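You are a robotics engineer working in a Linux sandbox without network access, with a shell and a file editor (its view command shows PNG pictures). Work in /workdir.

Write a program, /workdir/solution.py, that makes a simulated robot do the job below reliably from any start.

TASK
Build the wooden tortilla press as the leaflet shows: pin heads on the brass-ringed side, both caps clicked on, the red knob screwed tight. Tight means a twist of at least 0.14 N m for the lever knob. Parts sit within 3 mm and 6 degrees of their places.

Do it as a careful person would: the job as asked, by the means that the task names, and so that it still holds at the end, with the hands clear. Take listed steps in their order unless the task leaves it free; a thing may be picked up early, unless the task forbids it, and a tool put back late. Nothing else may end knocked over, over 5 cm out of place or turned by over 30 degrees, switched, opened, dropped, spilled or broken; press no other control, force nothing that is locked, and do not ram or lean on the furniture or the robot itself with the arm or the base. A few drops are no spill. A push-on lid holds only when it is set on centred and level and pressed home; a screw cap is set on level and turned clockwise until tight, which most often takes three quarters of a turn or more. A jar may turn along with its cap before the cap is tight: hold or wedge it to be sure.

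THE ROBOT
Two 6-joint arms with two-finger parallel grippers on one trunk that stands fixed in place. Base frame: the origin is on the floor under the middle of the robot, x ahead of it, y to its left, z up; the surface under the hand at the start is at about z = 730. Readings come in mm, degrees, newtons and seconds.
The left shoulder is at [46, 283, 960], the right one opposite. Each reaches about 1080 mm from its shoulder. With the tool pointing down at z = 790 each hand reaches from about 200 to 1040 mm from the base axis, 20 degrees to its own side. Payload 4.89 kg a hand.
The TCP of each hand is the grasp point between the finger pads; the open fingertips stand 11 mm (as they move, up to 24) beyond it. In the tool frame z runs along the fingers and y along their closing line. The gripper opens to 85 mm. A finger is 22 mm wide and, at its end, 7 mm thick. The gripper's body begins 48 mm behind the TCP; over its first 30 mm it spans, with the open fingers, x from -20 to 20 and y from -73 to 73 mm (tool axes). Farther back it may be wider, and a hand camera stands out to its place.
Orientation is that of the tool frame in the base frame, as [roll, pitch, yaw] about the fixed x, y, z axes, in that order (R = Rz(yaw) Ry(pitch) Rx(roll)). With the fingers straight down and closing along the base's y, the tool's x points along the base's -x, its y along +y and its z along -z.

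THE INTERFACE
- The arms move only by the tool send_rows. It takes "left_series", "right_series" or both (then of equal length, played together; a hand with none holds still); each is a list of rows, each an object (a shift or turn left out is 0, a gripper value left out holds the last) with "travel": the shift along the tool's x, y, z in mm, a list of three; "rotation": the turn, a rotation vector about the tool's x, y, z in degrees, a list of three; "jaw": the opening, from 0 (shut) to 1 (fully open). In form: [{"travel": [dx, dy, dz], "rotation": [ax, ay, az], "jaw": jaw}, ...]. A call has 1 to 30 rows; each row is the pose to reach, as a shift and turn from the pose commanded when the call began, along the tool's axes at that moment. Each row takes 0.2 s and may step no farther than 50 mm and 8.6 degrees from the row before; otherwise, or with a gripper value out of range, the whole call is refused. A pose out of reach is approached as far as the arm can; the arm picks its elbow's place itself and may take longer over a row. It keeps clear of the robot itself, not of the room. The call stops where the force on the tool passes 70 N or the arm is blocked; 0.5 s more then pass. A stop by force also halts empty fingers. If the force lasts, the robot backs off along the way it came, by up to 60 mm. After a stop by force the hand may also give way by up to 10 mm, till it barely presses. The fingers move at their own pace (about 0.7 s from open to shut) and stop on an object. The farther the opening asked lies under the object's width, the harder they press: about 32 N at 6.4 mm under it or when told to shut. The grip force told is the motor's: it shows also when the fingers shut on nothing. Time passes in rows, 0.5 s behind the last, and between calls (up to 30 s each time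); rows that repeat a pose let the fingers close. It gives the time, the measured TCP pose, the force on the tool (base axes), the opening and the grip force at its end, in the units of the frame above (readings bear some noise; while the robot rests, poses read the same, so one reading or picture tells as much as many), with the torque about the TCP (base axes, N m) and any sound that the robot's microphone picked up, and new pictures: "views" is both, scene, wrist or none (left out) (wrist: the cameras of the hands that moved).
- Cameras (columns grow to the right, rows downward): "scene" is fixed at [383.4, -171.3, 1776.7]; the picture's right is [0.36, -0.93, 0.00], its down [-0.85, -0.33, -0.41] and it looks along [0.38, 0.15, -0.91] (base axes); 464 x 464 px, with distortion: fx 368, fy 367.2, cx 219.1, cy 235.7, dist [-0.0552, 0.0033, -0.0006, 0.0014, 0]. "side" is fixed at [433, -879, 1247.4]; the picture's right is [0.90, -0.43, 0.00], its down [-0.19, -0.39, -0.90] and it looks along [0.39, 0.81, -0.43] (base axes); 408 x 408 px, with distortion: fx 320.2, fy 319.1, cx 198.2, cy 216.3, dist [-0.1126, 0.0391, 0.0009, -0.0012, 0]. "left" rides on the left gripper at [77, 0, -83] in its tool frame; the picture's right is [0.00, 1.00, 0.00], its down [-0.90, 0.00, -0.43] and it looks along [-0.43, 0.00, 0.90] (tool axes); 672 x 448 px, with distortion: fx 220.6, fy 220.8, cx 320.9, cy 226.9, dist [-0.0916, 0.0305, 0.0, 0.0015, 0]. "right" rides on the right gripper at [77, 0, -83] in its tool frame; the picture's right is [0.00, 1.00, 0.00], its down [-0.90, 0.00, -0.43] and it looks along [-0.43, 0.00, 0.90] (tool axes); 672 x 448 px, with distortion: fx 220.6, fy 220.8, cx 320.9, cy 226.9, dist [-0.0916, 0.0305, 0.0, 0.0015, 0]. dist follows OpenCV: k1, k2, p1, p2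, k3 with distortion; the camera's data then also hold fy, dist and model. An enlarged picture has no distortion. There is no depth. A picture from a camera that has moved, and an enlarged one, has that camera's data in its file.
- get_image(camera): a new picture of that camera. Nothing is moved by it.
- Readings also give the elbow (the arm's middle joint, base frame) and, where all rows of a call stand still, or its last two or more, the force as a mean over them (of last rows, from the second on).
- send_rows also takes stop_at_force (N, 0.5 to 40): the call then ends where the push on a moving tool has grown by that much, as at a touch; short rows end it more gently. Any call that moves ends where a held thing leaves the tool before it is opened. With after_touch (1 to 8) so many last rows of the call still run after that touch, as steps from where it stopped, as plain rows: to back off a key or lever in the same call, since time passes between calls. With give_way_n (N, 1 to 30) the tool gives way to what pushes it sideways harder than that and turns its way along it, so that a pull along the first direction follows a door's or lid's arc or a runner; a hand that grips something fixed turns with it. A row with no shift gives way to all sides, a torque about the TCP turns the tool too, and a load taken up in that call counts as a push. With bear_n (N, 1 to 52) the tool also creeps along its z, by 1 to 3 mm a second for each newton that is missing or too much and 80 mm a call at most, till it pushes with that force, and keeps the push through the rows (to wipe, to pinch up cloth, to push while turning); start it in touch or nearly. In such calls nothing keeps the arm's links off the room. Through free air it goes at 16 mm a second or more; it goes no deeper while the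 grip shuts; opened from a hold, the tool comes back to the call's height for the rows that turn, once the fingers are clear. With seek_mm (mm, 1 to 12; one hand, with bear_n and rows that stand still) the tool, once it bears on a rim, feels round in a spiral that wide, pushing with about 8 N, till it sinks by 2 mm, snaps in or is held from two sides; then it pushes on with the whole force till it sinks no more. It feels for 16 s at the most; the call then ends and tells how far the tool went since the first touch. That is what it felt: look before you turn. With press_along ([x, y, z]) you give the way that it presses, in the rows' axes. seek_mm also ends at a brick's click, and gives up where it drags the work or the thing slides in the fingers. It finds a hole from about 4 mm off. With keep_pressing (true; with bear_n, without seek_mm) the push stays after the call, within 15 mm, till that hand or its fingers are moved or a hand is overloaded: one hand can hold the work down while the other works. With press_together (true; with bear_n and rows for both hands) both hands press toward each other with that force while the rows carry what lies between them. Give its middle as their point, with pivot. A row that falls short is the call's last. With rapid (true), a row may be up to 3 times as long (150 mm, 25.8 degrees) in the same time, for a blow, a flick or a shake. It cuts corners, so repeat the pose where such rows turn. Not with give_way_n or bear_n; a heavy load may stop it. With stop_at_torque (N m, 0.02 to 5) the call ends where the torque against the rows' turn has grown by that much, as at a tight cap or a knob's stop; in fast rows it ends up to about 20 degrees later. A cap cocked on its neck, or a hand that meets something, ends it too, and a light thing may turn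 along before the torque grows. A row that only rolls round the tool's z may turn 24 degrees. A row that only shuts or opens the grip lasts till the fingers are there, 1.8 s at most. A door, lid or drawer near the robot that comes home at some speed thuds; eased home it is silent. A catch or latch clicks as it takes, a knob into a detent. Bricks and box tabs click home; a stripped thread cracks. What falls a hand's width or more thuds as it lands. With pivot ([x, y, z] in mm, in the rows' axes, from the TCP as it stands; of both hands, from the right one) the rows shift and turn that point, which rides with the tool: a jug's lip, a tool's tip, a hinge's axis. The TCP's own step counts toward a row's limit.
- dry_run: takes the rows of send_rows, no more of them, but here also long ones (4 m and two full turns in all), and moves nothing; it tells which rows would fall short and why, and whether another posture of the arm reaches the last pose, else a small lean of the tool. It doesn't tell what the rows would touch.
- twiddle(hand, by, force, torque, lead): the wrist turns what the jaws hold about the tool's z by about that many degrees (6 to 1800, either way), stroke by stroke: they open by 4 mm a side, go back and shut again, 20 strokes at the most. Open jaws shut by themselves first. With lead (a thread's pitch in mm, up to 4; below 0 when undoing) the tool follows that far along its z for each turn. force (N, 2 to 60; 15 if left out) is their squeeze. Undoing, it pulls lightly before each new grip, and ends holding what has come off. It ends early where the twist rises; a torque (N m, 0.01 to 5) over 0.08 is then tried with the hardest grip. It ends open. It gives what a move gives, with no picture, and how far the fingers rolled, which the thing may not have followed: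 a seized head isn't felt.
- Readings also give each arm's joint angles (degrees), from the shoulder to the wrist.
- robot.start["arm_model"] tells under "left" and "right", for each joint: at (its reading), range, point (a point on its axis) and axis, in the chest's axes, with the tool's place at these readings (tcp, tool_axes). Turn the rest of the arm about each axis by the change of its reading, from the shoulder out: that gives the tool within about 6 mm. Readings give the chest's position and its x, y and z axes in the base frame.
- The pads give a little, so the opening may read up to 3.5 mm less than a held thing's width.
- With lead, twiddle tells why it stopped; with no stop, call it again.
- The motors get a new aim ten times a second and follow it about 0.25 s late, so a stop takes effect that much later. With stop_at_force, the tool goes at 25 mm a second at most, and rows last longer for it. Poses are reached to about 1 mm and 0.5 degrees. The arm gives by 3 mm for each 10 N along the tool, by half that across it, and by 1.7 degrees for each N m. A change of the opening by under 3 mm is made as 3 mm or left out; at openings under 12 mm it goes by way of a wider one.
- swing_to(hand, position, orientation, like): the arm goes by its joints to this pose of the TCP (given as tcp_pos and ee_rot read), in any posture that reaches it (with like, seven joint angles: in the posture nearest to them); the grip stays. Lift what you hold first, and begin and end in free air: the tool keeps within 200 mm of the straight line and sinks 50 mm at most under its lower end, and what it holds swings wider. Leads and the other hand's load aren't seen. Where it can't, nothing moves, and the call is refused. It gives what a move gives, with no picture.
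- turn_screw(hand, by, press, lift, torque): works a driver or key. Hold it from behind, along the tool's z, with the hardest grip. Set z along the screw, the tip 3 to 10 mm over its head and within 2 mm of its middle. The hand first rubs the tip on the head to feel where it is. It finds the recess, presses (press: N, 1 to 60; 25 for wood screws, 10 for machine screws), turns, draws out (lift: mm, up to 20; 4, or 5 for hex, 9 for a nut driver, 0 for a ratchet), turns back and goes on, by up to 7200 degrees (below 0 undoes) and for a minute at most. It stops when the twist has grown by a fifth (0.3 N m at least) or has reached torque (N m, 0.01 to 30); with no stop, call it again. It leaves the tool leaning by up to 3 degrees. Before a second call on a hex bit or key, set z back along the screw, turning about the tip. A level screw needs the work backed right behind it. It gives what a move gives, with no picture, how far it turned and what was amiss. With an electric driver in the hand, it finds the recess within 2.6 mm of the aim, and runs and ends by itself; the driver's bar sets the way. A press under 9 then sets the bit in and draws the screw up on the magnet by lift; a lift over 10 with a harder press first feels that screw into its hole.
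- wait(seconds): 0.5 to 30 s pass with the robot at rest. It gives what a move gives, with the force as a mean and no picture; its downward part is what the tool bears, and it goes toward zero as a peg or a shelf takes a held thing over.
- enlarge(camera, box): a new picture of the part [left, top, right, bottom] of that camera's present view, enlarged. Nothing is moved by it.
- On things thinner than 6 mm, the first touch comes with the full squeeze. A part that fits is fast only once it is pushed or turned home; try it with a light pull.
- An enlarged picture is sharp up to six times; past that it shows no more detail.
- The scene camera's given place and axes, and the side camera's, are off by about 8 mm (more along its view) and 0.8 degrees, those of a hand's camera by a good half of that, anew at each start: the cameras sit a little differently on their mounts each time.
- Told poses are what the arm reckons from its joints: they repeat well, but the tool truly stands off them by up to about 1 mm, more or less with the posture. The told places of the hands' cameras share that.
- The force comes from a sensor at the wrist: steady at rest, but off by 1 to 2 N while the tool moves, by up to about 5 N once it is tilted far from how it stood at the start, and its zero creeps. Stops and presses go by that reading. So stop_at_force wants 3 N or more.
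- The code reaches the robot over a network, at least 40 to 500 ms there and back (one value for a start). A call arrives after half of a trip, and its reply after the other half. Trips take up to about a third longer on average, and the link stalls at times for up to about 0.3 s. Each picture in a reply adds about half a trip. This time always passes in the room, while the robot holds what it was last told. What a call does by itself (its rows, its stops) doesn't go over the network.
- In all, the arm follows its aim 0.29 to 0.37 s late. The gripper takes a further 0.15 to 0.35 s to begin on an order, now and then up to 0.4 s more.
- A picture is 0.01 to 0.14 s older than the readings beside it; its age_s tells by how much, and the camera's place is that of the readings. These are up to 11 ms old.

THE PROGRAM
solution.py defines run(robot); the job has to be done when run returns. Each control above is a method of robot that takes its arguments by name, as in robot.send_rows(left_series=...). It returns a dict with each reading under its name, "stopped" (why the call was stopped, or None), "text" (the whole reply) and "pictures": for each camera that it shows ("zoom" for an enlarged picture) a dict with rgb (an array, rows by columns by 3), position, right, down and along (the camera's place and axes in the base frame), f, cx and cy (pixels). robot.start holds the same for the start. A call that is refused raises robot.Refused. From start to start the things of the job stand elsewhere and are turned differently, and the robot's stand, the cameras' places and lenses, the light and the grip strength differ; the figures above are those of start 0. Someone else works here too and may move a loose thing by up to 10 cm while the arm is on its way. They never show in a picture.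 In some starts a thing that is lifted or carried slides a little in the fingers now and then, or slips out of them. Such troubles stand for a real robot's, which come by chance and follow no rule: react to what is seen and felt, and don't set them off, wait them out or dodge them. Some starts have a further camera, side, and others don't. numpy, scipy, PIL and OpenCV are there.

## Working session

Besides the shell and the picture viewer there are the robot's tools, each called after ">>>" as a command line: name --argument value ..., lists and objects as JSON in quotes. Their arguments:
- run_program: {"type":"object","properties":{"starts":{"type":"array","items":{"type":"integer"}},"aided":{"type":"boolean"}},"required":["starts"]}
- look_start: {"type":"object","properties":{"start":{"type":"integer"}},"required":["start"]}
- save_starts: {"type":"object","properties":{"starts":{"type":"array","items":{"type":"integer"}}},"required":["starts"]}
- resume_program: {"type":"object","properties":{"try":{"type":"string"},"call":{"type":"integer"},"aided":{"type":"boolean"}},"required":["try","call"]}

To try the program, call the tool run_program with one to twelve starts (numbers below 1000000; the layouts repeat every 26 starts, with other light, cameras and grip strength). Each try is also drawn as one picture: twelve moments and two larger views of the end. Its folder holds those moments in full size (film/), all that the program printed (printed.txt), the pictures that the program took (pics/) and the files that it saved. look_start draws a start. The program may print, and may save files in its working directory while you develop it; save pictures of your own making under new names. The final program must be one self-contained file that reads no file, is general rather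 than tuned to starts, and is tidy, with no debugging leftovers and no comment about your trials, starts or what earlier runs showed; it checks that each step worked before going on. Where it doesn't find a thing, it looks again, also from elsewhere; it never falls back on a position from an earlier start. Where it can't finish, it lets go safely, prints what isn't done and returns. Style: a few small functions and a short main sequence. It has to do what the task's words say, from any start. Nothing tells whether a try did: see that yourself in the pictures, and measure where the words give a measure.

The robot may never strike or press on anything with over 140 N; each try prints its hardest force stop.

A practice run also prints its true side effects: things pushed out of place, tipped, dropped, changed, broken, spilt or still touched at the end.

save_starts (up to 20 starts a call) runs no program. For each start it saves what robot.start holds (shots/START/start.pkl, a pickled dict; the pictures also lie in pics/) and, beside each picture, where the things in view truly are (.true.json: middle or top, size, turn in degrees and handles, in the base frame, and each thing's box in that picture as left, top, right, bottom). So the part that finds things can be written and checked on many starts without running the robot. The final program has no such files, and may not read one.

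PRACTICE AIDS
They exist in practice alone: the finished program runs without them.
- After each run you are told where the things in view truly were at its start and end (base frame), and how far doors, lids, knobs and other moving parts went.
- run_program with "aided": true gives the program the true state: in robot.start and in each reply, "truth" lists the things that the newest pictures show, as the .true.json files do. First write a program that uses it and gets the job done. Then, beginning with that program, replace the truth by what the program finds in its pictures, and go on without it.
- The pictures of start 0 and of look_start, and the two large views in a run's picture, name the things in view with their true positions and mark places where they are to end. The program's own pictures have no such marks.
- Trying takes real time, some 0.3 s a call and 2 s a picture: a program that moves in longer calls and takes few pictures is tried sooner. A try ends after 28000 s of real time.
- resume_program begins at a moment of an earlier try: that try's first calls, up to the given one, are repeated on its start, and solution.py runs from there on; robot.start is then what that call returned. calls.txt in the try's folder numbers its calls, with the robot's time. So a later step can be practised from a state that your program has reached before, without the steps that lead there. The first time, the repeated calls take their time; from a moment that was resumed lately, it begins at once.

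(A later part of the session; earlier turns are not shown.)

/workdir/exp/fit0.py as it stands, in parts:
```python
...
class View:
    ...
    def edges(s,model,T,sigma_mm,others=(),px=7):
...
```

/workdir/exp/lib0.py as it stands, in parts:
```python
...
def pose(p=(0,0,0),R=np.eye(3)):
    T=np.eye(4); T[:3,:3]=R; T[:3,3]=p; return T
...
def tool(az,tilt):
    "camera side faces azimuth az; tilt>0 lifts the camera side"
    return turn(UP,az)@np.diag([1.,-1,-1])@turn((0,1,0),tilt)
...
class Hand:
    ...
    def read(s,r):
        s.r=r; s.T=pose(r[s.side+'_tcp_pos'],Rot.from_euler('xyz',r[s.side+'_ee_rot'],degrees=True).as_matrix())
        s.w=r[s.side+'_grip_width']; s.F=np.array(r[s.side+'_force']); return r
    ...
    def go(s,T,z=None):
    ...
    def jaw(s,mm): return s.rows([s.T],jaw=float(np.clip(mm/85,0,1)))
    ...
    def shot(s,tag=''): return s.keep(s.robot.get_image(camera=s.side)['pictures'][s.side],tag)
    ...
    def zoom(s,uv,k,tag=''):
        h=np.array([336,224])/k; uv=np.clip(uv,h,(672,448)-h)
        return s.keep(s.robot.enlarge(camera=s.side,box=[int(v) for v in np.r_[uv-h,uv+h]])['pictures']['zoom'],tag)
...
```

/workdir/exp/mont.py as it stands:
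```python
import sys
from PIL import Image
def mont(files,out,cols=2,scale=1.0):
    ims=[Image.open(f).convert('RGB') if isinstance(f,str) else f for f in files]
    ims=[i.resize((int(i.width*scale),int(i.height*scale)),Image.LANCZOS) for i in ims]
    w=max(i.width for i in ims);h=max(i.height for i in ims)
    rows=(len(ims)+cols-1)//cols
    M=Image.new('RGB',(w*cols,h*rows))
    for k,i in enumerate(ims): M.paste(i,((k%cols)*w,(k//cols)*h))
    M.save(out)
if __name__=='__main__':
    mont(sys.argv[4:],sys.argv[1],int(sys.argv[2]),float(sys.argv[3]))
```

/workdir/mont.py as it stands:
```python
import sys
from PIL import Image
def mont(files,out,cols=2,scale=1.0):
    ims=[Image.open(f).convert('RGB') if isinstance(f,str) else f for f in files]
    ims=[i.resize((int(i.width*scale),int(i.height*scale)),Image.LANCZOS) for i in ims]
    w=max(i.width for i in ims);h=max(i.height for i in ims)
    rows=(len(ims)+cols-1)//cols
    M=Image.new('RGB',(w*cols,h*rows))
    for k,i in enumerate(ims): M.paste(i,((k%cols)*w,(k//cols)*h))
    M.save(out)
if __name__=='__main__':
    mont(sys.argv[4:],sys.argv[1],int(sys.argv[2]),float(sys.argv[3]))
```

View /workdir/v/a.png

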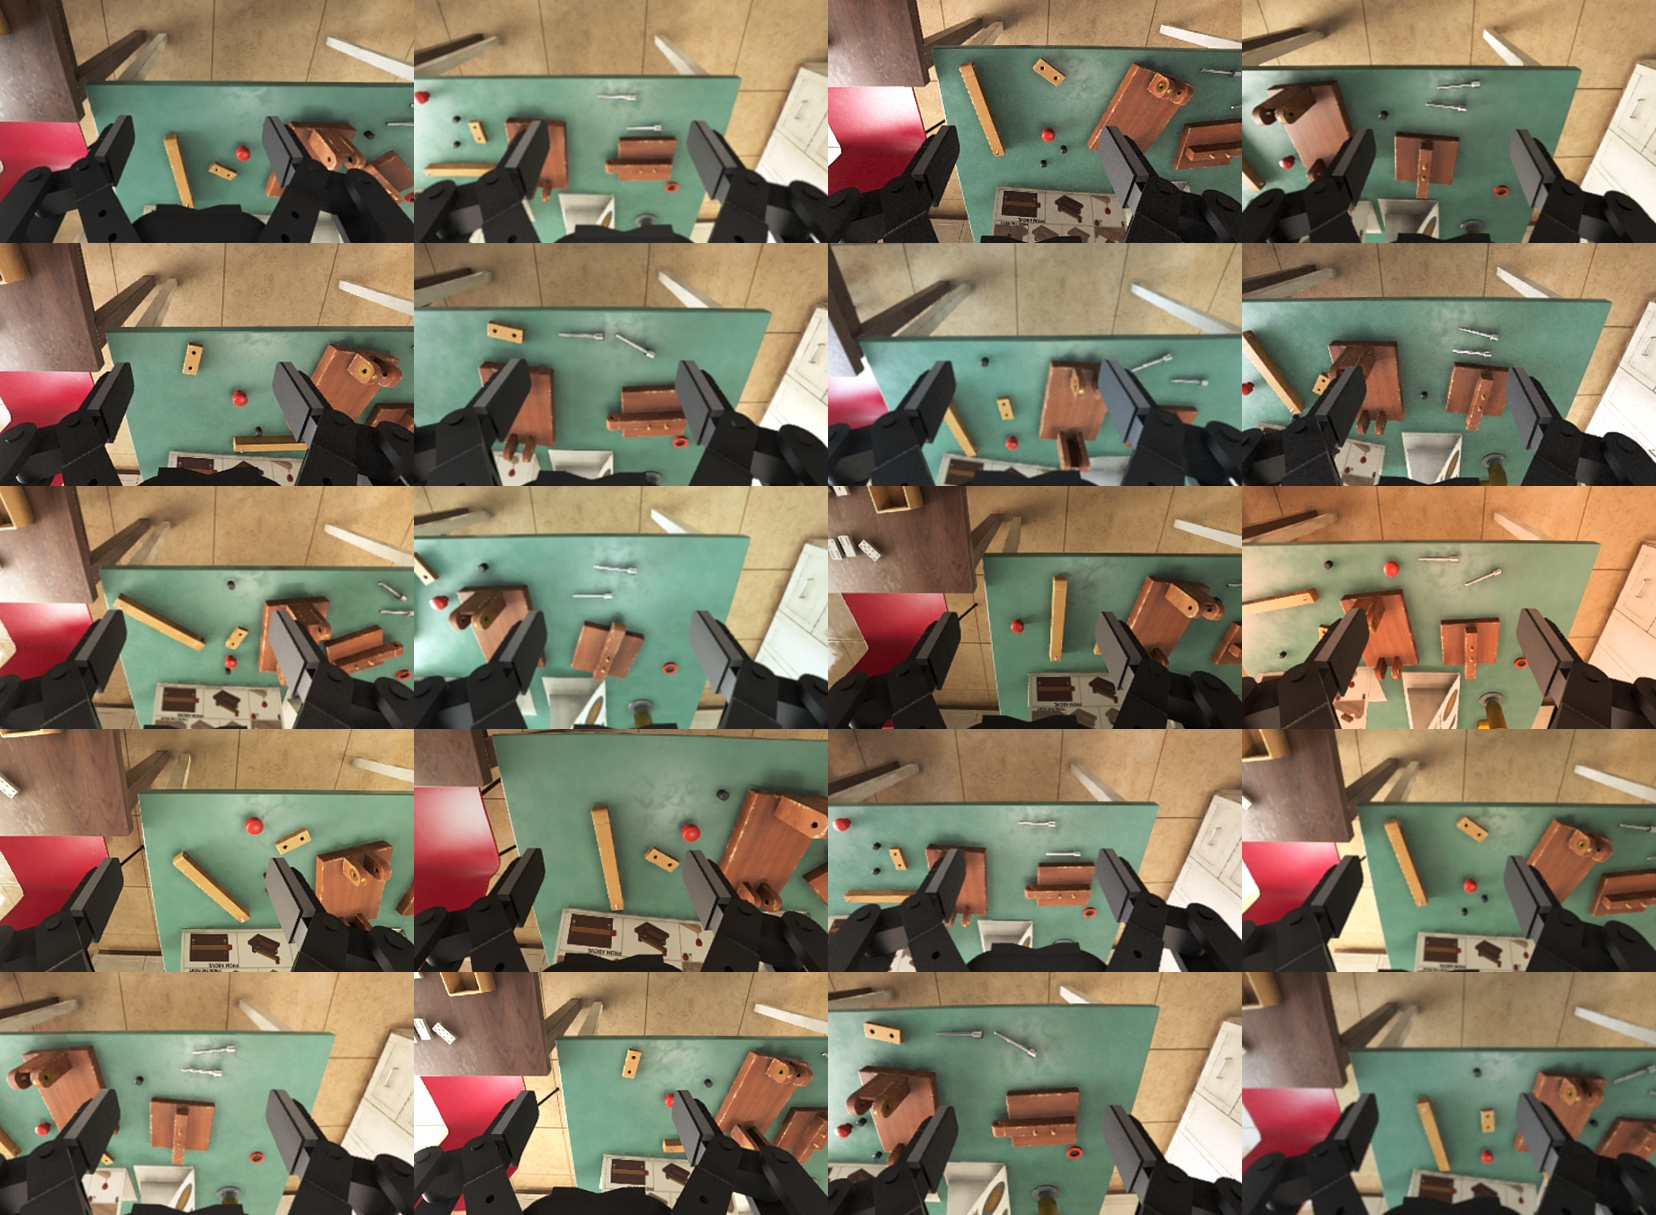

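```bash
cd /workdir; cat > exp/e3.py <<'EOF'
def run(robot):
    log=[]; L=Hand(robot,'left',log); R=Hand(robot,'right',log); tr=robot.start.get('truth')
    t0=time.time()
    for h,y,st in ((L,300,((260,150),(-20,205))),(R,-420,((-440,210),(-160,155)))):
        h.go(pose((640,y,1030),tool(180,30)))
        for w in (30,85):
            h.jaw(w); h.zoom((321,322),2.3,'pads')
        for yy,az in st:
            h.go(pose((660,yy,1050),tool(az,-3))); h.shot('wide'); h.zoom((321,215),1.9,'survey')
        h.go(pose((500,400*np.sign(y),1050),tool(180,0)))
    pickle.dump(dict(log=log,truth=tr,start={k:robot.start['pictures'][k] for k in('left','right')}),open('log.pkl','wb'))
    print('time',time.time()-t0,t0)
EOF
cat exp/lib0.py exp/e3.py > solution.py
```

```text
(no output)
```

>>> run_program --starts '[0,1,2,4,5,6,9,37,33,38]' --aided true

```text
start 0: the program ran to its end; ended at 47 s after 25 calls; force stops 0; side effects: none; picture: runs/006_start0/film.png
truly, at the start (base frame, mm): press base middle [831.0, -42.0, 790.0], turned -94.0 degrees; press lid middle [900.0, 192.0, 759.0], turned 139.0 degrees; pressure block middle [863.0, -262.0, 737.0], turned 148.0 degrees; press lever middle [873.0, -376.0, 749.0], turned -82.0 degrees; hinge pin middle [662.0, 221.0, 737.0], turned 7.0 degrees; hinge pin middle [709.0, 185.0, 737.0], turned 14.0 degrees; lever knob middle [789.0, -217.0, 745.0], turned -44.0 degrees; pin cap middle [743.0, 105.0, 738.0], turned 86.0 degrees; pin cap middle [713.0, -165.0, 738.0], turned 142.0 degrees
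truly, at the end (base frame, mm): press base middle [831.0, -42.0, 790.0], turned -94.0 degrees; press lid middle [900.0, 192.0, 759.0], turned 139.0 degrees; pressure block middle [863.0, -262.0, 737.0], turned 148.0 degrees; press lever middle [873.0, -376.0, 749.0], turned -82.0 degrees; hinge pin middle [662.0, 221.0, 737.0], turned 7.0 degrees; hinge pin middle [709.0, 185.0, 737.0], turned 14.0 degrees; lever knob middle [789.0, -217.0, 745.0], turned -44.0 degrees; pin cap middle [743.0, 105.0, 738.0], turned 86.0 degrees; pin cap middle [713.0, -165.0, 738.0], turned 142.0 degrees; domino box middle [400.0, -730.0, 775.0], turned 4.0 degrees
time 81.19645833969116 1798304060.732727

start 1: the program ran to its end; ended at 49 s after 25 calls; force stops 0; side effects: none; picture: runs/006_start1/film.png
truly, at the start (base frame, mm): press base middle [904.0, -103.0, 790.0], turned -95.0 degrees; press lid middle [916.0, 192.0, 759.0], turned -180.0 degrees; pressure block middle [822.0, -273.0, 737.0], turned 91.0 degrees; press lever middle [972.0, -360.0, 749.0], turned -178.0 degrees; hinge pin middle [707.0, 124.0, 737.0], turned 12.0 degrees; hinge pin middle [803.0, 198.0, 737.0], turned 16.0 degrees; lever knob middle [705.0, -390.0, 745.0], turned 111.0 degrees; pin cap middle [780.0, -326.0, 738.0], turned -159.0 degrees; pin cap middle [872.0, -360.0, 738.0], turned -158.0 degrees
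truly, at the end (base frame, mm): press base middle [904.0, -103.0, 790.0], turned -95.0 degrees; press lid middle [916.0, 192.0, 759.0], turned -180.0 degrees; pressure block middle [822.0, -273.0, 737.0], turned 91.0 degrees; press lever middle [972.0, -360.0, 749.0], turned -178.0 degrees; hinge pin middle [707.0, 124.0, 737.0], turned 12.0 degrees; hinge pin middle [803.0, 198.0, 737.0], turned 16.0 degrees; lever knob middle [705.0, -390.0, 745.0], turned 111.0 degrees; pin cap middle [780.0, -326.0, 738.0], turned -159.0 degrees; pin cap middle [872.0, -360.0, 738.0], turned -158.0 degrees
time 84.57962989807129 1798304059.445501

start 2: the program ran to its end; ended at 50 s after 25 calls; force stops 0; side effects: none; picture: runs/006_start2/film.png
truly, at the start (base frame, mm): press base middle [833.0, -83.0, 790.0], turned 72.0 degrees; press lid middle [931.0, 176.0, 759.0], turned 7.0 degrees; pressure block middle [715.0, -316.0, 737.0], turned 143.0 degrees; press lever middle [823.0, -471.0, 749.0], turned -77.0 degrees; hinge pin middle [710.0, 98.0, 737.0], turned 8.0 degrees; hinge pin middle [794.0, 220.0, 737.0], turned 37.0 degrees; lever knob middle [885.0, -309.0, 745.0], turned 32.0 degrees; pin cap middle [945.0, -262.0, 738.0], turned 25.0 degrees; pin cap middle [1001.0, -316.0, 738.0], turned -98.0 degrees
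truly, at the end (base frame, mm): press base middle [833.0, -83.0, 790.0], turned 72.0 degrees; press lid middle [931.0, 176.0, 759.0], turned 7.0 degrees; pressure block middle [715.0, -316.0, 737.0], turned 143.0 degrees; press lever middle [823.0, -471.0, 749.0], turned -77.0 degrees; hinge pin middle [710.0, 98.0, 737.0], turned 8.0 degrees; hinge pin middle [794.0, 220.0, 737.0], turned 37.0 degrees; lever knob middle [885.0, -309.0, 745.0], turned 32.0 degrees; pin cap middle [945.0, -262.0, 738.0], turned 25.0 degrees; pin cap middle [1001.0, -316.0, 738.0], turned -98.0 degrees; domino box middle [450.0, -730.0, 775.0], turned 4.0 degrees
time 81.17866086959839 1798304111.4036512

start 4: the program ran to its end; ended at 52 s after 25 calls; force stops 0; side effects: none; picture: runs/006_start4/film.png
truly, at the start (base frame, mm): press base middle [826.0, -52.0, 790.0], turned 79.0 degrees; press lid middle [971.0, 153.0, 759.0], turned -92.0 degrees; pressure block middle [721.0, -402.0, 737.0], turned -102.0 degrees; press lever middle [1004.0, -157.0, 749.0], turned 179.0 degrees; hinge pin middle [713.0, 132.0, 737.0], turned -7.0 degrees; hinge pin middle [829.0, 247.0, 737.0], turned 23.0 degrees; lever knob middle [826.0, -293.0, 745.0], turned 34.0 degrees; pin cap middle [780.0, -199.0, 738.0], turned -164.0 degrees; pin cap middle [956.0, -228.0, 738.0], turned 30.0 degrees; domino box middle [450.0, -730.0, 775.0], turned 4.0 degrees
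truly, at the end (base frame, mm): press base middle [826.0, -52.0, 790.0], turned 79.0 degrees; press lid middle [971.0, 153.0, 759.0], turned -92.0 degrees; pressure block middle [721.0, -402.0, 737.0], turned -102.0 degrees; press lever middle [1004.0, -157.0, 749.0], turned 179.0 degrees; hinge pin middle [713.0, 132.0, 737.0], turned -7.0 degrees; hinge pin middle [829.0, 247.0, 737.0], turned 23.0 degrees; lever knob middle [826.0, -293.0, 745.0], turned 34.0 degrees; pin cap middle [780.0, -199.0, 738.0], turned -164.0 degrees; pin cap middle [956.0, -228.0, 738.0], turned 30.0 degrees; domino box middle [450.0, -730.0, 775.0], turned 4.0 degrees
time 82.67308139801025 1798304109.5332673

start 5: the program ran to its end; ended at 47 s after 25 calls; force stops 0; side effects: none; picture: runs/006_start5/film.png
truly, at the start (base frame, mm): press base middle [863.0, -110.0, 790.0], turned -96.0 degrees; press lid middle [873.0, 201.0, 759.0], turned -177.0 degrees; pressure block middle [654.0, -103.0, 737.0], turned -14.0 degrees; press lever middle [815.0, -518.0, 749.0], turned -104.0 degrees; hinge pin middle [660.0, 52.0, 737.0], turned 13.0 degrees; hinge pin middle [682.0, 160.0, 737.0], turned -17.0 degrees; lever knob middle [912.0, -298.0, 745.0], turned 153.0 degrees; pin cap middle [892.0, -247.0, 738.0], turned 85.0 degrees; pin cap middle [1018.0, -250.0, 738.0], turned -97.0 degrees
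truly, at the end (base frame, mm): press base middle [863.0, -110.0, 790.0], turned -96.0 degrees; press lid middle [873.0, 201.0, 759.0], turned -177.0 degrees; pressure block middle [654.0, -103.0, 737.0], turned -14.0 degrees; press lever middle [815.0, -518.0, 749.0], turned -104.0 degrees; hinge pin middle [660.0, 52.0, 737.0], turned 13.0 degrees; hinge pin middle [682.0, 160.0, 737.0], turned -17.0 degrees; lever knob middle [912.0, -298.0, 745.0], turned 153.0 degrees; pin cap middle [892.0, -247.0, 738.0], turned 85.0 degrees; pin cap middle [1018.0, -250.0, 738.0], turned -97.0 degrees
time 78.23212695121765 1798304116.7950768

start 6: the program ran to its end; ended at 51 s after 25 calls; force stops 0; side effects: none; picture: runs/006_start6/film.png
truly, at the start (base frame, mm): press base middle [841.0, -168.0, 790.0], turned 85.0 degrees; press lid middle [965.0, 88.0, 759.0], turned -96.0 degrees; pressure block middle [857.0, -348.0, 737.0], turned 99.0 degrees; press lever middle [916.0, -488.0, 749.0], turned 102.0 degrees; hinge pin middle [721.0, 0.0, 737.0], turned 42.0 degrees; hinge pin middle [778.0, 117.0, 737.0], turned 11.0 degrees; lever knob middle [991.0, -336.0, 745.0], turned -35.0 degrees; pin cap middle [711.0, -388.0, 738.0], turned -128.0 degrees; pin cap middle [875.0, -46.0, 738.0], turned -76.0 degrees
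truly, at the end (base frame, mm): press base middle [841.0, -168.0, 790.0], turned 85.0 degrees; press lid middle [965.0, 88.0, 759.0], turned -96.0 degrees; pressure block middle [857.0, -348.0, 737.0], turned 99.0 degrees; press lever middle [916.0, -488.0, 749.0], turned 102.0 degrees; hinge pin middle [721.0, 0.0, 737.0], turned 42.0 degrees; hinge pin middle [778.0, 117.0, 737.0], turned 11.0 degrees; lever knob middle [991.0, -336.0, 745.0], turned -35.0 degrees; pin cap middle [711.0, -388.0, 738.0], turned -128.0 degrees; pin cap middle [875.0, -46.0, 738.0], turned -76.0 degrees
time 89.33777189254761 1798304058.5927835

start 9: the program ran to its end; ended at 47 s after 25 calls; force stops 0; side effects: none; picture: runs/006_start9/film.png
truly, at the start (base frame, mm): press base middle [850.0, -132.0, 790.0], turned -88.0 degrees; press lid middle [906.0, 129.0, 759.0], turned 73.0 degrees; pressure block middle [679.0, -299.0, 737.0], turned -65.0 degrees; press lever middle [794.0, -428.0, 749.0], turned 68.0 degrees; hinge pin middle [681.0, 146.0, 737.0], turned 8.0 degrees; hinge pin middle [749.0, 94.0, 737.0], turned 16.0 degrees; lever knob middle [764.0, -279.0, 745.0], turned -38.0 degrees; pin cap middle [677.0, -148.0, 738.0], turned -163.0 degrees; pin cap middle [795.0, -526.0, 738.0], turned -149.0 degrees
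truly, at the end (base frame, mm): press base middle [850.0, -132.0, 790.0], turned -88.0 degrees; press lid middle [906.0, 129.0, 759.0], turned 73.0 degrees; pressure block middle [679.0, -299.0, 737.0], turned -65.0 degrees; press lever middle [794.0, -428.0, 749.0], turned 68.0 degrees; hinge pin middle [681.0, 146.0, 737.0], turned 8.0 degrees; hinge pin middle [749.0, 94.0, 737.0], turned 16.0 degrees; lever knob middle [764.0, -279.0, 745.0], turned -38.0 degrees; pin cap middle [677.0, -148.0, 738.0], turned -163.0 degrees; pin cap middle [795.0, -526.0, 738.0], turned -149.0 degrees
time 79.22259831428528 1798304161.098559

start 37: the program ran to its end; ended at 58 s after 25 calls; force stops 0; side effects: none; picture: runs/006_start37/film.png
truly, at the start (base frame, mm): press base middle [863.0, -56.0, 790.0], turned -83.0 degrees; press lid middle [923.0, 189.0, 759.0], turned -87.0 degrees; pressure block middle [887.0, -236.0, 737.0], turned -102.0 degrees; press lever middle [769.0, -354.0, 749.0], turned 11.0 degrees; hinge pin middle [647.0, 99.0, 737.0], turned 15.0 degrees; hinge pin middle [696.0, 207.0, 737.0], turned 41.0 degrees; lever knob middle [666.0, -9.0, 745.0], turned 64.0 degrees; pin cap middle [660.0, -167.0, 738.0], turned -164.0 degrees; pin cap middle [973.0, -405.0, 738.0], turned 118.0 degrees
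truly, at the end (base frame, mm): press base middle [863.0, -56.0, 790.0], turned -83.0 degrees; press lid middle [923.0, 189.0, 759.0], turned -87.0 degrees; pressure block middle [887.0, -236.0, 737.0], turned -102.0 degrees; press lever middle [769.0, -354.0, 749.0], turned 11.0 degrees; hinge pin middle [647.0, 99.0, 737.0], turned 15.0 degrees; hinge pin middle [696.0, 207.0, 737.0], turned 41.0 degrees; lever knob middle [666.0, -9.0, 745.0], turned 64.0 degrees; pin cap middle [660.0, -167.0, 738.0], turned -164.0 degrees; pin cap middle [973.0, -405.0, 738.0], turned 118.0 degrees; domino box middle [400.0, -730.0, 775.0], turned 4.0 degrees
time 94.07058191299438 1798304058.593248

start 33: the program ran to its end; ended at 49 s after 25 calls; force stops 0; side effects: none; picture: runs/006_start33/film.png
truly, at the start (base frame, mm): press base middle [835.0, -135.0, 790.0], turned -91.0 degrees; press lid middle [876.0, 149.0, 759.0], turned -98.0 degrees; pressure block middle [844.0, -275.0, 737.0], turned -124.0 degrees; press lever middle [815.0, -405.0, 749.0], turned -76.0 degrees; hinge pin middle [685.0, 136.0, 737.0], turned -1.0 degrees; hinge pin middle [738.0, 124.0, 737.0], turned 10.0 degrees; lever knob middle [860.0, -505.0, 745.0], turned -76.0 degrees; pin cap middle [877.0, 5.0, 738.0], turned -120.0 degrees; pin cap middle [986.0, -408.0, 738.0], turned 173.0 degrees; domino box middle [400.0, -780.0, 775.0], turned 4.0 degrees; domino middle [583.0, -883.0, 754.0], turned -143.0 degrees
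truly, at the end (base frame, mm): press base middle [835.0, -135.0, 790.0], turned -91.0 degrees; press lid middle [876.0, 149.0, 759.0], turned -98.0 degrees; pressure block middle [844.0, -275.0, 737.0], turned -124.0 degrees; press lever middle [815.0, -405.0, 749.0], turned -76.0 degrees; hinge pin middle [685.0, 136.0, 737.0], turned -1.0 degrees; hinge pin middle [738.0, 124.0, 737.0], turned 10.0 degrees; lever knob middle [860.0, -505.0, 745.0], turned -76.0 degrees; pin cap middle [877.0, 5.0, 738.0], turned -120.0 degrees; pin cap middle [986.0, -408.0, 738.0], turned 173.0 degrees
time 79.86556911468506 1798304114.8174448

start 38: the program ran to its end; ended at 49 s after 25 calls; force stops 0; side effects: none; picture: runs/006_start38/film.png
truly, at the start (base frame, mm): press base middle [862.0, -127.0, 790.0], turned 105.0 degrees; press lid middle [899.0, 135.0, 759.0], turned -89.0 degrees; pressure block middle [719.0, -306.0, 737.0], turned -147.0 degrees; press lever middle [857.0, -472.0, 749.0], turned -50.0 degrees; hinge pin middle [663.0, 85.0, 737.0], turned 37.0 degrees; hinge pin middle [726.0, 95.0, 737.0], turned 3.0 degrees; lever knob middle [673.0, -400.0, 745.0], turned -129.0 degrees; pin cap middle [866.0, -333.0, 738.0], turned -80.0 degrees; pin cap middle [819.0, -346.0, 738.0], turned 86.0 degrees; domino box middle [400.0, -780.0, 775.0], turned 4.0 degrees
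truly, at the end (base frame, mm): press base middle [862.0, -127.0, 790.0], turned 105.0 degrees; press lid middle [899.0, 135.0, 759.0], turned -89.0 degrees; pressure block middle [719.0, -306.0, 737.0], turned -147.0 degrees; press lever middle [857.0, -472.0, 749.0], turned -50.0 degrees; hinge pin middle [663.0, 85.0, 737.0], turned 37.0 degrees; hinge pin middle [726.0, 95.0, 737.0], turned 3.0 degrees; lever knob middle [673.0, -400.0, 745.0], turned -129.0 degrees; pin cap middle [866.0, -333.0, 738.0], turned -80.0 degrees; pin cap middle [819.0, -346.0, 738.0], turned 86.0 degrees
time 78.83916759490967 1798304160.8460398
```

```bash
cd /workdir; ls runs; tail -qn1 runs/*/printed.txt | cut -c1-100
```

```text
001_start0
003_start0
004_start0
006_start0
006_start1
006_start2
006_start33
006_start37
006_start38
006_start4
006_start5
006_start6
006_start9
{'position': array([ 383.4, -171.3, 1776.7]), 'right': array([ 0.365, -0.931,  0.   ]), 'down': arra
time 257.69961881637573
time 393.88526725769043
time 81.19645833969116 1798304060.732727
time 84.57962989807129 1798304059.445501
time 81.17866086959839 1798304111.4036512
time 79.86556911468506 1798304114.8174448
time 94.07058191299438 1798304058.593248
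time 78.83916759490967 1798304160.8460398
time 82.67308139801025 1798304109.5332673
time 78.23212695121765 1798304116.7950768
time 89.33777189254761 1798304058.5927835
time 79.22259831428528 1798304161.098559
```

```bash
cd /workdir; cat > src/00_head.py <<'EOF'
"""Assemble the wooden tortilla press in the leaflet's order.

The hand cameras are calibrated on the fingers, the parts are found by colour and measured by
fitting their edges, and every grasp and path is checked for reach and clearance.
Units are mm, degrees and newtons; poses are 4 x 4 matrices in the robot's base frame.
"""
from functools import lru_cache
from itertools import product

import cv2
import numpy as np
from scipy.ndimage import gaussian_filter1d
from scipy.spatial import ConvexHull
from scipy.spatial.transform import Rotation

X, Y, Z = np.eye(3)
TABLE = 730.0
SIDES = {"left": 1, "right": -1}


class Trouble(Exception):
    """A step did not go as planned."""


# ---------------------------------------------------------------- poses

def unit(v):
    return np.asarray(v, float) / np.linalg.norm(v)


def pose(position=(0, 0, 0), rotation=np.eye(3)):
    T = np.eye(4)
    T[:3, :3], T[:3, 3] = rotation, position
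    return T


def turn(axis, degrees):
    return pose(rotation=Rotation.from_rotvec(unit(axis) * np.radians(degrees)).as_matrix())


def flat(x, y, yaw=0.0, z=TABLE):
    return pose((x, y, z)) @ turn(Z, yaw)


def inv(T):
    return pose(-T[:3, :3].T @ T[:3, 3], T[:3, :3].T)


def at(T, points):
    return np.asarray(points, float) @ T[:3, :3].T + T[:3, 3]


def shifted(T, shift):
    return pose(T[:3, 3] + shift, T[:3, :3])


def nudge(v):
    """The pose of a shift and a rotation vector, six numbers."""
    return pose(v[:3], Rotation.from_rotvec(v[3:], degrees=True).as_matrix())


def twist(T):
    return np.r_[T[:3, 3], Rotation.from_matrix(T[:3, :3]).as_rotvec(degrees=True)]


def heading(v):
    return np.degrees(np.arctan2(v[1], v[0]))


def gap(A, B):
    """The distance and the angle between two poses."""
    v = twist(inv(A) @ B)
    return np.linalg.norm(v[:3]), np.linalg.norm(v[3:])


EOF
cat > src/10_shapes.py <<'EOF'
# ---------------------------------------------------------------- shapes

class Solid:
    """A convex body. An edge is its two ends and the normals of its two faces."""

    def __init__(self, points, rounding=0.0):
        points = np.array(points, float)
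        hull = ConvexHull(points)
        normals = hull.equations[:, :3]
        self.corners, self.rounding = points[hull.vertices], rounding
        self.planes = np.unique(hull.equations.round(6), axis=0)
        self.edges = np.array([[*points[np.delete(hull.simplices[i], k)], normals[i], normals[j]]
                               for i, others in enumerate(hull.neighbors) for k, j in enumerate(others)
                               if j > i and normals[i] @ normals[j] < 0.99999])
        self.centre = (points.min(0) + points.max(0)) / 2
        self.radius = np.linalg.norm(points - self.centre, axis=1).max()


def box(xs, ys, zs, rounding=0.0):
    return Solid(list(product(xs, ys, zs)), rounding)


def slab(xs, ys, zs, radii, rounding=0.0):
    """A box whose four edges along x have radii: bottom near, bottom far, top far, top near."""
    outline = []
    for k, r in enumerate(radii):
        y, z = ys[0] + r if k in (0, 3) else ys[1] - r, zs[0] + r if k < 2 else zs[1] - r
        outline += [(y + r * np.cos(a), z + r * np.sin(a))
                    for a in np.radians(180 + 90 * k + np.linspace(0, 90, 6 if r else 1))]
    return Solid([(x, y, z) for x in xs for y, z in outline], rounding)


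def lathe(profile, centre=(0, 0, 0), sides=24):
    angles = np.arange(sides) * 2 * np.pi / sides
    return Solid(np.add([(r * np.cos(a), r * np.sin(a), z) for r, z in profile for a in angles], centre))


def circle(centre, normal, radius):
    """The edges of a circle drawn on a face."""
    u = np.cross(normal, Y)
    angles = np.linspace(0, 2 * np.pi, 21)[:, None]
    rim = centre + radius * (np.cos(angles) * u + np.sin(angles) * np.cross(normal, u))
    return np.array([[a, b, normal, normal] for a, b in zip(rim, rim[1:])])


def spread(counts):
    """For edges that get so many points each: every point's edge, and how far along it lies."""
    index = np.repeat(np.arange(len(counts)), counts)
    return index, (np.arange(len(index)) - np.repeat(np.cumsum(counts) - counts, counts) + 0.5) / counts[index]


class Shape:
    """Convex solids, with circles drawn on them."""

    def __init__(self, solids, circles=()):
        self.solids = solids
        self.edges = np.vstack([s.edges for s in solids] + list(circles))
        self.rounding = np.concatenate([np.full(len(s.edges), s.rounding) for s in solids]
                                       + [np.zeros(len(c)) for c in circles])
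        self.bend = (self.edges[:, 2] * self.edges[:, 3]).sum(1)
        self.lengths = np.linalg.norm(self.edges[:, 1] - self.edges[:, 0], axis=1)
        self.corners = np.vstack([s.corners for s in solids])
        self.centre = (self.corners.min(0) + self.corners.max(0)) / 2
        self.radius = np.linalg.norm(self.corners - self.centre, axis=1).max()
        index, along = spread((self.lengths // 9).astype(int))
        skin = np.vstack([self.corners, self.edges[index, 0]
                          + along[:, None] * (self.edges[index, 1] - self.edges[index, 0])])
        self.skin = skin[np.unique((skin / 3).round(), axis=0, return_index=True)[1]]

    def outline(self, eye, step):
        """Points on the contours, creases and circles that face the eye, their directions and weights."""
        a, b, n1, n2 = self.edges.transpose(1, 0, 2)
        ray = (eye - a) / np.linalg.norm(eye - a, axis=1)[:, None]
        f1, f2, drawn = (ray * n1).sum(1), (ray * n2).sum(1), self.bend > 0.99999
        contour = f1 * f2 < 0
        crease = ((self.bend < 0.6) | drawn) & (np.minimum(f1, f2) > 0.2)
        out = np.where(contour[:, None], n1 * abs(f2)[:, None] + n2 * abs(f1)[:, None], n1 + n2)
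        inset = out / np.linalg.norm(out, axis=1)[:, None] - (n1 + n2) / (1 + self.bend)[:, None]
        counts = np.ceil(self.lengths / step).astype(int) * (contour | crease)
        i, along = spread(counts)
        points = a[i] + (b - a)[i] * along[:, None] + inset[i] * self.rounding[i, None]
        weights = self.lengths[i] / counts[i] / step * np.where(contour | drawn, 1.0, 0.4)[i]
        lift = (n1 * 1.5 * drawn[:, None] - inset * self.rounding[:, None])[i]
        return points, (b - a)[i] / self.lengths[i, None], weights, points + lift

    def hides(self, eye, points):
        """Which points the shape hides from the eye."""
        rays = eye - points
        far = np.linalg.norm(rays, axis=1)
        rays, hidden = rays / far[:, None], np.zeros(len(points), bool)
        for solid in self.solids:
            near = ~hidden & (np.linalg.norm(np.cross(solid.centre - points, rays), axis=1) < solid.radius)
            if near.any():
                rate = rays[near] @ solid.planes[:, :3].T + 1e-9
                cross = -(points[near] @ solid.planes[:, :3].T + solid.planes[:, 3] + 0.05) / rate
                hidden[near] = (np.where(rate < 0, cross, 0.2).max(1).clip(0.2)
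                                < np.minimum(np.where(rate > 0, cross, 1e9).min(1), far[near]))
        return hidden

    def distance(self, points, limit):
        """How near the nearest of the points is, up to the limit; below zero inside."""
        for solid in self.solids:
            near = points[((points - solid.centre) ** 2).sum(1) < (solid.radius + max(limit, 0)) ** 2]
            if len(near):
                limit = min(limit, (near @ solid.planes[:, :3].T + solid.planes[:, 3]).max(1).min())
        return limit


def apart(a, A, b, B, limit):
    """The clearance between the shapes a and b at the poses A and B, up to the limit."""
    if np.linalg.norm(at(A, a.centre) - at(B, b.centre)) > a.radius + b.radius + limit:
        return limit
    T = inv(B) @ A
    return a.distance(at(inv(T), b.skin), b.distance(at(T, a.skin), limit))


EOF
cat > exp/models1.py <<'EOF'
D=dict(pt=28,pr=2,gap=16,out=31.5,ty1=-85,ttop=120.6,ly0=81.4,ltop=80.6,cr=16,lcr=15,kr_=1,tay=-105,taz=103,lay=105,laz=63,ring=14,hole=4.4,rx=32.2,ch=.8,
  lp0=-80,lp1=80,lpt=22,lpr=2,lr0=-70,lrt=48,lrr=1,lhz=35,peg0=18,peg1=-22,pegr=4,pgz=59,lw=15,lpw=80,lend=118,ltr=12,
  vh=26,vhz=13,vr=7,vrr=1,sy=137,sr=3,vw=15,v0=-118,v1=150,stz=38,
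  bh=20,br=4.4,bw=15,bl=36,bt=14,brr=1,
  kr=17,ks=10.5,kz=13.5,kz0=9,kz2=26,k3=14.5,kz3=29.3,k4=8,kz4=30.7,capr=9,capz=15,capt=7,caph=17,
  padt=6.4,padl=37,padx=11,padr=4.5,tip=32.4,padw=0,palm=-48,palmx=15,pl1=21)
def models(d):
    d=type('d',(),d); M={}
    S=[box((-80,80),(-125,125),(0,d.pt),d.pr)]; K=[]
    for s in(-1,1):
        S+=[slab((s*d.gap,s*d.out),(-125,d.ty1),(d.pt,d.ttop),(0,0,d.cr,d.cr),d.kr_),slab((s*d.gap,s*d.out),(d.ly0,125),(d.pt,d.ltop),(0,0,d.lcr,d.lcr),d.kr_)]
        for y,z in((d.tay,d.taz),(d.lay,d.laz)):
            K+=[circle((s*(d.out-d.ch),y,z),s*X,d.hole),circle((s*(d.gap+d.ch),y,z),-s*X,d.hole)]
    K+=[circle((-d.rx,y,z),-X,d.ring) for y,z in((d.tay,d.taz),(d.lay,d.laz))]
    M['base']=Shape(S+[box((-16,16),(-125,-119),(28,89))],K)
    M['lid']=Shape([box((-d.lpw,d.lpw),(d.lp0,d.lp1),(0,d.lpt),d.lpr),slab((-d.lw,d.lw),(d.lr0,d.lend),(d.lpt,d.lrt),(0,d.ltr,d.ltr,0),d.lrr)]+[lathe([(d.pegr,d.lrt),(d.pegr,d.pgz-1),(d.pegr-1,d.pgz)],(0,y,0)) for y in(d.peg0,d.peg1)],[circle((s*(d.lw-d.ch),105,d.lhz),s*X,d.hole) for s in(-1,1)])
    M['lever']=Shape([slab((-d.vw,d.vw),(d.v0,d.v1),(0,d.vh),(d.vr,0,0,d.vr),d.vrr),lathe([(d.sr,d.vh),(d.sr,d.stz)],(0,d.sy,0))],[circle((s*(d.vw-d.ch),-105,d.vhz),s*X,d.hole) for s in(-1,1)])
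    M['block']=Shape([box((-d.bw,d.bw),(-d.bl,d.bl),(0,d.bt),d.brr)],[circle((0,s*d.bh,d.bt-d.ch),Z,d.br) for s in(-1,1)])
    M['knob']=Shape([lathe([(d.ks,0),(d.ks,d.kz0)]),lathe([(d.ks,d.kz0),(d.kr,d.kz),(d.kr,d.kz2),(d.k3,d.kz3),(d.k4,d.kz4)])])
    M['cap']=Shape([lathe([(d.capr,0),(d.capr,d.capz),(d.capt,d.caph)])])
    return M
def pads(d,w):
    d=type('d',(),d); t=np.sqrt(57.15**2-(w/2-4.9)**2)-d.tip; r=d.padr; h=w/2+d.padw
    O=[(s*(d.padx-r+r*np.cos(b)),t-r+r*np.sin(b)) for s in(-1,1) for b in np.radians(np.linspace(0,90,5))]+[(-d.padx,t-d.padl),(d.padx,t-d.padl)]
    return Shape([Solid([(x,s*(h+y),z) for x,z in O for y in(0,d.padt)]) for s in(-1,1)])
EOF
cat > src/20_vision.py <<'EOF'
# ---------------------------------------------------------------- pictures

CAMERA = pose((77, 0, -83)) @ turn(Y, -25.5) @ turn(Z, 90)
PICTURE = np.array([672, 448])


class Body:
    """Something whose pose is estimated."""

    def __init__(self, shape, where):
        self.shape, self.pose = shape, where


def lens(points, picture):
    """The pixels of points given in a camera's axes."""
    x, y = (points[:, :2] / points[:, 2:].clip(1)).T
    k1, k2, p1, p2, _ = picture.get("dist", [0] * 5)
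    r2 = np.minimum(x * x + y * y, 9)
    k = 1 + k1 * r2 + k2 * r2 * r2
    return np.c_[(x * k + 2 * p1 * x * y + p2 * (r2 + 2 * x * x)) * picture["f"] + picture["cx"],
                 (y * k + p1 * (r2 + 2 * y * y) + 2 * p2 * x * y) * picture.get("fy", picture["f"]) + picture["cy"]]


class View:
    """A picture of a hand camera, with the tool's pose and the gripper that is in the way."""

    def __init__(self, picture, mount, opening):
        axes = np.c_[picture["right"], picture["down"], picture["along"]]
        self.tool = pose(picture["position"], Rotation.from_matrix(axes).as_matrix()) @ inv(CAMERA)
        self.picture, self.mount = picture, mount
        self.gripper = Body(gripper(round(opening)), self.tool)
        self.logs = np.log(cv2.GaussianBlur(picture["rgb"].astype(np.float32), (0, 0), 0.7) + 20)
        light = self.logs.mean(2, keepdims=True)
        self.contrast = 2 * (self.logs - light) + 0.7 * light

    @property
    def camera(self):
        return self.tool @ self.mount.pose

    def pixels(self, points):
        return lens(at(inv(self.camera), points), self.picture)

    def shows(self, points, bodies):
        """Which points are in the picture and hidden by none of the bodies."""
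        pixels, eye = self.pixels(points), self.camera[:3, 3]
        seen = ((pixels > 3) & (pixels < PICTURE - 4)).all(1)
        for body in bodies:
            back = inv(body.pose)
            seen[seen] = ~body.shape.hides(at(back, eye), at(back, points[seen]))
        return seen

    def nearest_edge(self, pixels, normals, reach):
        """How far along each normal the likeliest edge lies, and how strong it is (0 to 1)."""
        step = 0.5 if reach < 4 else 1.0
        offsets = np.arange(-2.5 * reach - 2, 2.5 * reach + 2.1, step)
        line = pixels[:, None] + offsets[:, None] * normals[:, None]
        aside = (normals[:, ::-1] * (2, -2))[:, None]
        profile = sum(cv2.remap(self.contrast, (line + k * aside).astype(np.float32), None, cv2.INTER_LINEAR,
                                borderMode=cv2.BORDER_REPLICATE) for k in (-1, 0, 1)) / 3
        slope = np.linalg.norm(gaussian_filter1d(profile, max(1, reach / 6), axis=1, order=1), axis=2) / step
        before, here, after = slope[:, :-2], slope[:, 1:-1], slope[:, 2:]
        strength = (here > before) * (here >= after) * here / (here + 0.05)
        best = np.arange(len(pixels)), (strength * np.exp(-(offsets[1:-1] / reach) ** 2 / 4)).argmax(1)
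        fraction = (before - after)[best] / (2 * (before - 2 * here + after)[best] - 1e-9)
        return offsets[1:-1][best[1]] + step * fraction.clip(-1, 1), strength[best]

    def match(self, body, others, reach):
        """Compare a body's outline with the picture. For each point: its place, its miss in mm,
        how a shift of the point changes that, the edge's strength, its weight; and pixels per mm."""
        eye = at(inv(body.pose), self.camera[:3, 3])
        scale = self.picture["f"] / max(np.linalg.norm(body.shape.centre - eye), 0.8 * body.shape.radius)
        points, ways, weights, lifted = body.shape.outline(eye, 6 / scale)
        seen = self.shows(at(body.pose, lifted), [body, *others])
        if seen.sum() < 4:
            return None
        points, ways = at(body.pose, points[seen]), ways[seen] @ body.pose[:3, :3].T
        pixels = self.pixels(points)
        slopes = np.stack([self.pixels(points + 0.1 * axis) - pixels for axis in (X, Y, Z)], 2) / 0.1
        tangents = (slopes @ ways[..., None])[..., 0]
        lengths = np.linalg.norm(tangents, axis=1) + 1e-9
        normals = tangents[:, ::-1] * (1, -1) / lengths[:, None]
        offsets, strength = self.nearest_edge(pixels, normals, max(1.0, reach * scale))
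        return (points, offsets / scale, (normals[:, None] @ slopes)[:, 0] / scale, strength,
                weights[seen] * np.minimum(1, lengths / scale), scale)


def adjust(sights, free, reaches):
    """Fit poses to the edges in pictures.

    A sight is a view, a body and the bodies that may hide it. free gives each body or camera
    mount that may move a frame and six tolerances in it; reaches are the search widths in mm.
    Gives the share of the outlines that lies on edges in the end.
    """
    columns = {body: slice(6 * i, 6 * i + 6) for i, body in enumerate(free)}
    first = {body: body.pose for body in free}
    prior = np.concatenate([np.maximum(tolerances, 1e-3) for _, tolerances in free.values()]) ** -2.0
    change, support = np.zeros(len(prior)), 0.0
    for reach in reaches:
        normal, push, hits, total = np.diag(prior), -prior * change, 0.0, 1e-9
        for view, body, others in sights:
            found = view.match(body, others, reach)
            if found is None:
                continue
            points, misses, slopes, strength, weights, scale = found
            rows = np.zeros((len(points), len(prior)))
            for mover, carrier, sign in ((body, np.eye(4), 1), (view.mount, view.tool, -1)):
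                if mover in free:
                    frame = carrier @ free[mover][0]
                    local = slopes @ frame[:3, :3]
                    rows[:, columns[mover]] = sign * np.c_[local, np.radians(np.cross(at(inv(frame), points), local))]
            noise = np.hypot(0.35, 1.2 / scale)
            trust = weights * strength / (1 + (misses / max(0.6 * reach, 0.6 / scale)) ** 2) / noise ** 2
            normal, push = normal + rows.T @ (rows * trust[:, None]), push + rows.T @ (trust * misses)
            hits += weights @ ((strength > 0.25) & (abs(misses) < 0.25 + 0.9 / scale))
            total += weights.sum()
        change += np.linalg.solve(normal, push)
        for body, (frame, _) in free.items():
            body.pose = frame @ nudge(change[columns[body]]) @ inv(frame) @ first[body]
        support = hits / total
    return support


EOF
cat > src/15_parts.py <<'EOF'
def fingertip(opening):
    """How far the fingertips stand beyond the TCP."""
    return np.sqrt(57.15 ** 2 - (opening / 2 - 4.9) ** 2) - 32.4


def pad(side, opening, thickness=6.4):
    tip, arc = fingertip(opening), np.radians(np.linspace(0, 90, 5))
    outline = [(6.5 + 4.5 * np.cos(a), tip - 4.5 + 4.5 * np.sin(a)) for a in arc] + [(11, tip - 37)]
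    return Solid([(s * x, side * (opening / 2 + y), z) for s in (-1, 1) for x, z in outline for y in (0, thickness)])


@lru_cache(None)
def gripper(opening):
    """The gripper, its camera and the wrist in the tool frame."""
    tip, half = fingertip(opening), opening / 2
    knuckle = np.interp(opening, (0, 85), (62, 70)), np.interp(opening, (0, 85), (-58, -84))
    solids = [lathe([(41, -100), (41, -290)], sides=12), box((-58, -20), (-18, 18), (-120, -80)),
              Solid([(x, y, z) for x, z in ((35, -127), (97, -104), (86, -75), (60, -87)) for y in (-18, 18)]),
              Solid([(x, s * y, z) for x in (-20, 20) for s in (-1, 1) for y, z in ((21, -47), (41, -75), (41, -100))])]
    for s in (-1, 1):
        links = [(19.5, half + 1, tip - 39), (19.5, half + 8, tip - 34), (14, half + 29, tip - 36),
                 (14, half + 33, tip - 44), (14, *knuckle), (14, knuckle[0] - 8, knuckle[1] - 9), (19.5, 6, -75)]
        solids += [pad(s, opening), box((-7.5, 7.5), (s * (half + 6), s * (half + 13.5)), (tip - 38, tip - 2)),
                   Solid([(k * x, s * y, z) for x, y, z in links for k in (-1, 1)])]
    return Shape(solids)


EOF
cat > exp/f4.py <<'EOF'
import pickle,sys
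for f in('src/00_head','src/10_shapes','src/15_parts','src/20_vision','exp/models1'): exec(open(f'/workdir/{f}.py').read())
np.set_printoptions(precision=2, suppress=True, linewidth=160)
from mont import mont
from PIL import Image
from scipy.spatial import cKDTree
_,P0,m0=pickle.load(open('exp/f3.pkl','rb'))
mount={s:Body(None,CAMERA@nudge(m0[s])) for s in m0}
log=pickle.load(open('runs/003_start0/log.pkl','rb')); log2=pickle.load(open('runs/004_start0/log.pkl','rb')); log3=pickle.load(open('runs/006_start0/log.pkl','rb'))['log']
mk=lambda l:View(l,mount[l['side']],l['w'])
V=[mk(l) for l in log+[l for l in log3 if l['tag']=='survey'] if l['f']>300]
VP=[mk(l) for l in [l for l in log2 if l['tag']=='own' and l['w']>10]+[l for l in log3 if l['tag']=='pads'] if l['f']>300]
B={k:Body(None,flat(*P0[k])@pose((0,{'lid':-19,'lever':-16}.get(k,0),0))) for k in('base','lid','block','lever','knob','cap')}
st={}
for v in V: v.st=st.setdefault(tuple(v.picture['position'].round(0)),len(st)); v.tool0=v.tool
dev=np.zeros((len(st),6)); names=list(D); D0=dict(D); dz=0
idx={}; n=0
for k,l in [('left',6),('right',6)]+[(i,6) for i in range(len(st))]+[(k,6) for k in B]+[('D',len(names)),('z',1)]: idx[k]=np.arange(n,n+l); n+=l
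def rows(frame,pts,sl):
    lo=sl@frame[:3,:3]; return np.c_[lo,np.radians(np.cross(at(inv(frame),pts),lo))]
def dshape(sh,sh2,eye,pts,step):
    a,_,_,_=sh.outline(eye,step); 
    return None
for it,sig in enumerate([1.2,1,1,1,.7,.7,.5,.5,.5,.4,.4,.4,.4,.4]):
    M=models(D); alt={j:{**D,nm:D[nm]+.02} for j,nm in enumerate(names)}; M2={j:models(d) for j,d in alt.items()}
    for k in B: B[k].shape=M[k]
    H=np.zeros((n,n)); g=np.zeros(n); ss=sw=0
    S=[]
    for v in V:
        v.tool=v.tool0@nudge(dev[v.st]); v.gripper.pose=v.tool
        S+=[(v,k,B[k],[B[o] for o in B if o!=k]+[v.gripper],{j:M2[j][k] for j in M2}) for k in B]
    for v in VP:
        w=v.picture['w']; G=gripper(round(w)); occ=Body(Shape([G.solids[i] for i in(5,6,8,9)]),v.tool)
        S.append((v,'pads',Body(pads(D,w),v.tool),[occ],{j:pads(alt[j],w) for j in alt if names[j].startswith(('pad','tip'))}))
    for v,k,b,oth,alts in S:
        f=v.match(b,oth,sig)
        if f is None or f[5]<.8: continue
        pts,r,sl,stg,w,scale=f; J=np.zeros((len(r),n))
        J[:,idx[v.picture['side']]]=-rows(v.camera,pts,sl)
        if k!='pads':
            J[:,idx[v.st]]=-rows(v.tool,pts,sl); J[:,idx[k]]=rows(b.pose,pts,sl)*(1,1,0,0,0,1); J[:,idx['z'][0]]=sl[:,2]
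        eye=at(inv(b.pose),v.camera[:3,3]); loc=at(inv(b.pose),pts)
        for j,sh in alts.items():
            if sh.edges.shape==b.shape.edges.shape and np.abs(sh.edges-b.shape.edges).max()<1e-9 and np.abs(sh.rounding-b.shape.rounding).max()<1e-9: continue
            o=sh.outline(eye,6/scale)[0]; d,i=cKDTree(o).query(loc)
            J[:,idx['D'][j]]=(((o[i]-loc)@b.pose[:3,:3].T)*sl).sum(1)/.02*(d<.06)
        w=w*stg/(1+(r/max(.6*sig,.6/scale))**2)/np.hypot(.35,1.2/scale)**2
        H+=J.T@(J*w[:,None]); g+=J.T@(w*r); ss+=(w*r*r).sum(); sw+=w.sum()
    def prior(i,x,s): H[i,i]+=1/np.array(s)**2; g[i]-=x/np.array(s)**2
    for s in mount: prior(idx[s],0,[4]*3+[.5]*3)
    for i in range(len(st)): prior(idx[i],dev[i],[.25]*3+[.03]*3)
    for k in B: prior(idx[k],0,[10]*6)
    prior(idx['z'],dz,[.5])
    prior(idx['D'],np.array([D[k]-D0[k] for k in names]),[.6]*len(names))
    x=np.linalg.solve(H,g)
    for s in mount: mount[s].pose=mount[s].pose@nudge(x[idx[s]])
    for i in range(len(st)): dev[i]+=x[idx[i]]
    dz+=x[idx['z'][0]]
    for k in B: B[k].pose=shifted(B[k].pose@nudge(x[idx[k]]),Z*x[idx['z'][0]])
    for j,k in enumerate(names): D[k]+=x[idx['D'][j]]
    print(sig,np.sqrt(ss/sw).round(3),dz,[twist(inv(CAMERA)@m.pose) for m in mount.values()],flush=True)
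print(dev.std(0),{k:(b.pose[:3,3],heading(b.pose[:3,0]).round(2)) for k,b in B.items()}); print({k:round(float(v),1) for k,v in D.items()})
pickle.dump((D,{s:m.pose for s,m in mount.items()}),open('exp/f4.pkl','wb'))
EOF
time python3 exp/f4.py | tail -4
```

```text
0.4 0.084 0.0 [array([-4.27,  3.16,  2.39,  0.71,  0.59, -0.25]), array([ 0.49, -1.64, -9.57,  0.61, -0.02, -0.37])]
0.4 0.084 0.0 [array([-4.27,  3.16,  2.39,  0.71,  0.59, -0.25]), array([ 0.49, -1.64, -9.57,  0.61, -0.02, -0.37])]
[0. 0. 0. 0. 0. 0.] {'base': (array([831.89, -42.16, 730.  ]), np.float64(-93.89)), 'lid': (array([913.65, 205.84, 730.  ]), np.float64(138.7)), 'block': (array([ 863.91, -263.41,  730.  ]), np.float64(148.19)), 'lever': (array([ 857.63, -380.09,  730.  ]), np.float64(-81.59)), 'knob': (array([ 789.61, -217.92,  730.  ]), np.float64(1.55)), 'cap': (array([743.48, 104.91, 730.  ]), np.float64(-7.37))}
{'pt': 28.0, 'pr': 2.0, 'gap': 16.0, 'out': 31.5, 'ty1': -85.0, 'ttop': 120.6, 'ly0': 81.4, 'ltop': 80.6, 'cr': 16.0, 'lcr': 15.0, 'kr_': 1.0, 'tay': -105.0, 'taz': 103.0, 'lay': 105.0, 'laz': 63.0, 'ring': 14.0, 'hole': 4.4, 'rx': 32.2, 'ch': 0.8, 'lp0': -80.0, 'lp1': 80.0, 'lpt': 22.0, 'lpr': 2.0, 'lr0': -70.0, 'lrt': 48.0, 'lrr': 1.0, 'lhz': 35.0, 'peg0': 18.0, 'peg1': -22.0, 'pegr': 4.0, 'pgz': 59.0, 'lw': 15.0, 'lpw': 80.0, 'lend': 118.0, 'ltr': 12.0, 'vh': 26.0, 'vhz': 13.0, 'vr': 7.0, 'vrr': 1.0, 'sy': 137.0, 'sr': 3.0, 'vw': 15.0, 'v0': -118.0, 'v1': 150.0, 'stz': 38.0, 'bh': 20.0, 'br': 4.4, 'bw': 15.0, 'bl': 36.0, 'bt': 14.0, 'brr': 1.0, 'kr': 17.0, 'ks': 10.5, 'kz': 13.5, 'kz0': 9.0, 'kz2': 26.0, 'k3': 14.5, 'kz3': 29.3, 'k4': 8.0, 'kz4': 30.7, 'capr': 9.0, 'capz': 15.0, 'capt': 7.0, 'caph': 17.0, 'padt': 6.6, 'padl': 37.4, 'padx': 11.0, 'padr': 4.7, 'tip': 32.4, 'padw': 0.2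, 'palm': -48.0, 'palmx': 15.0, 'pl1': 21.0}
real	0m29.411s
user	0m31.067s
sys	0m0.770s
```

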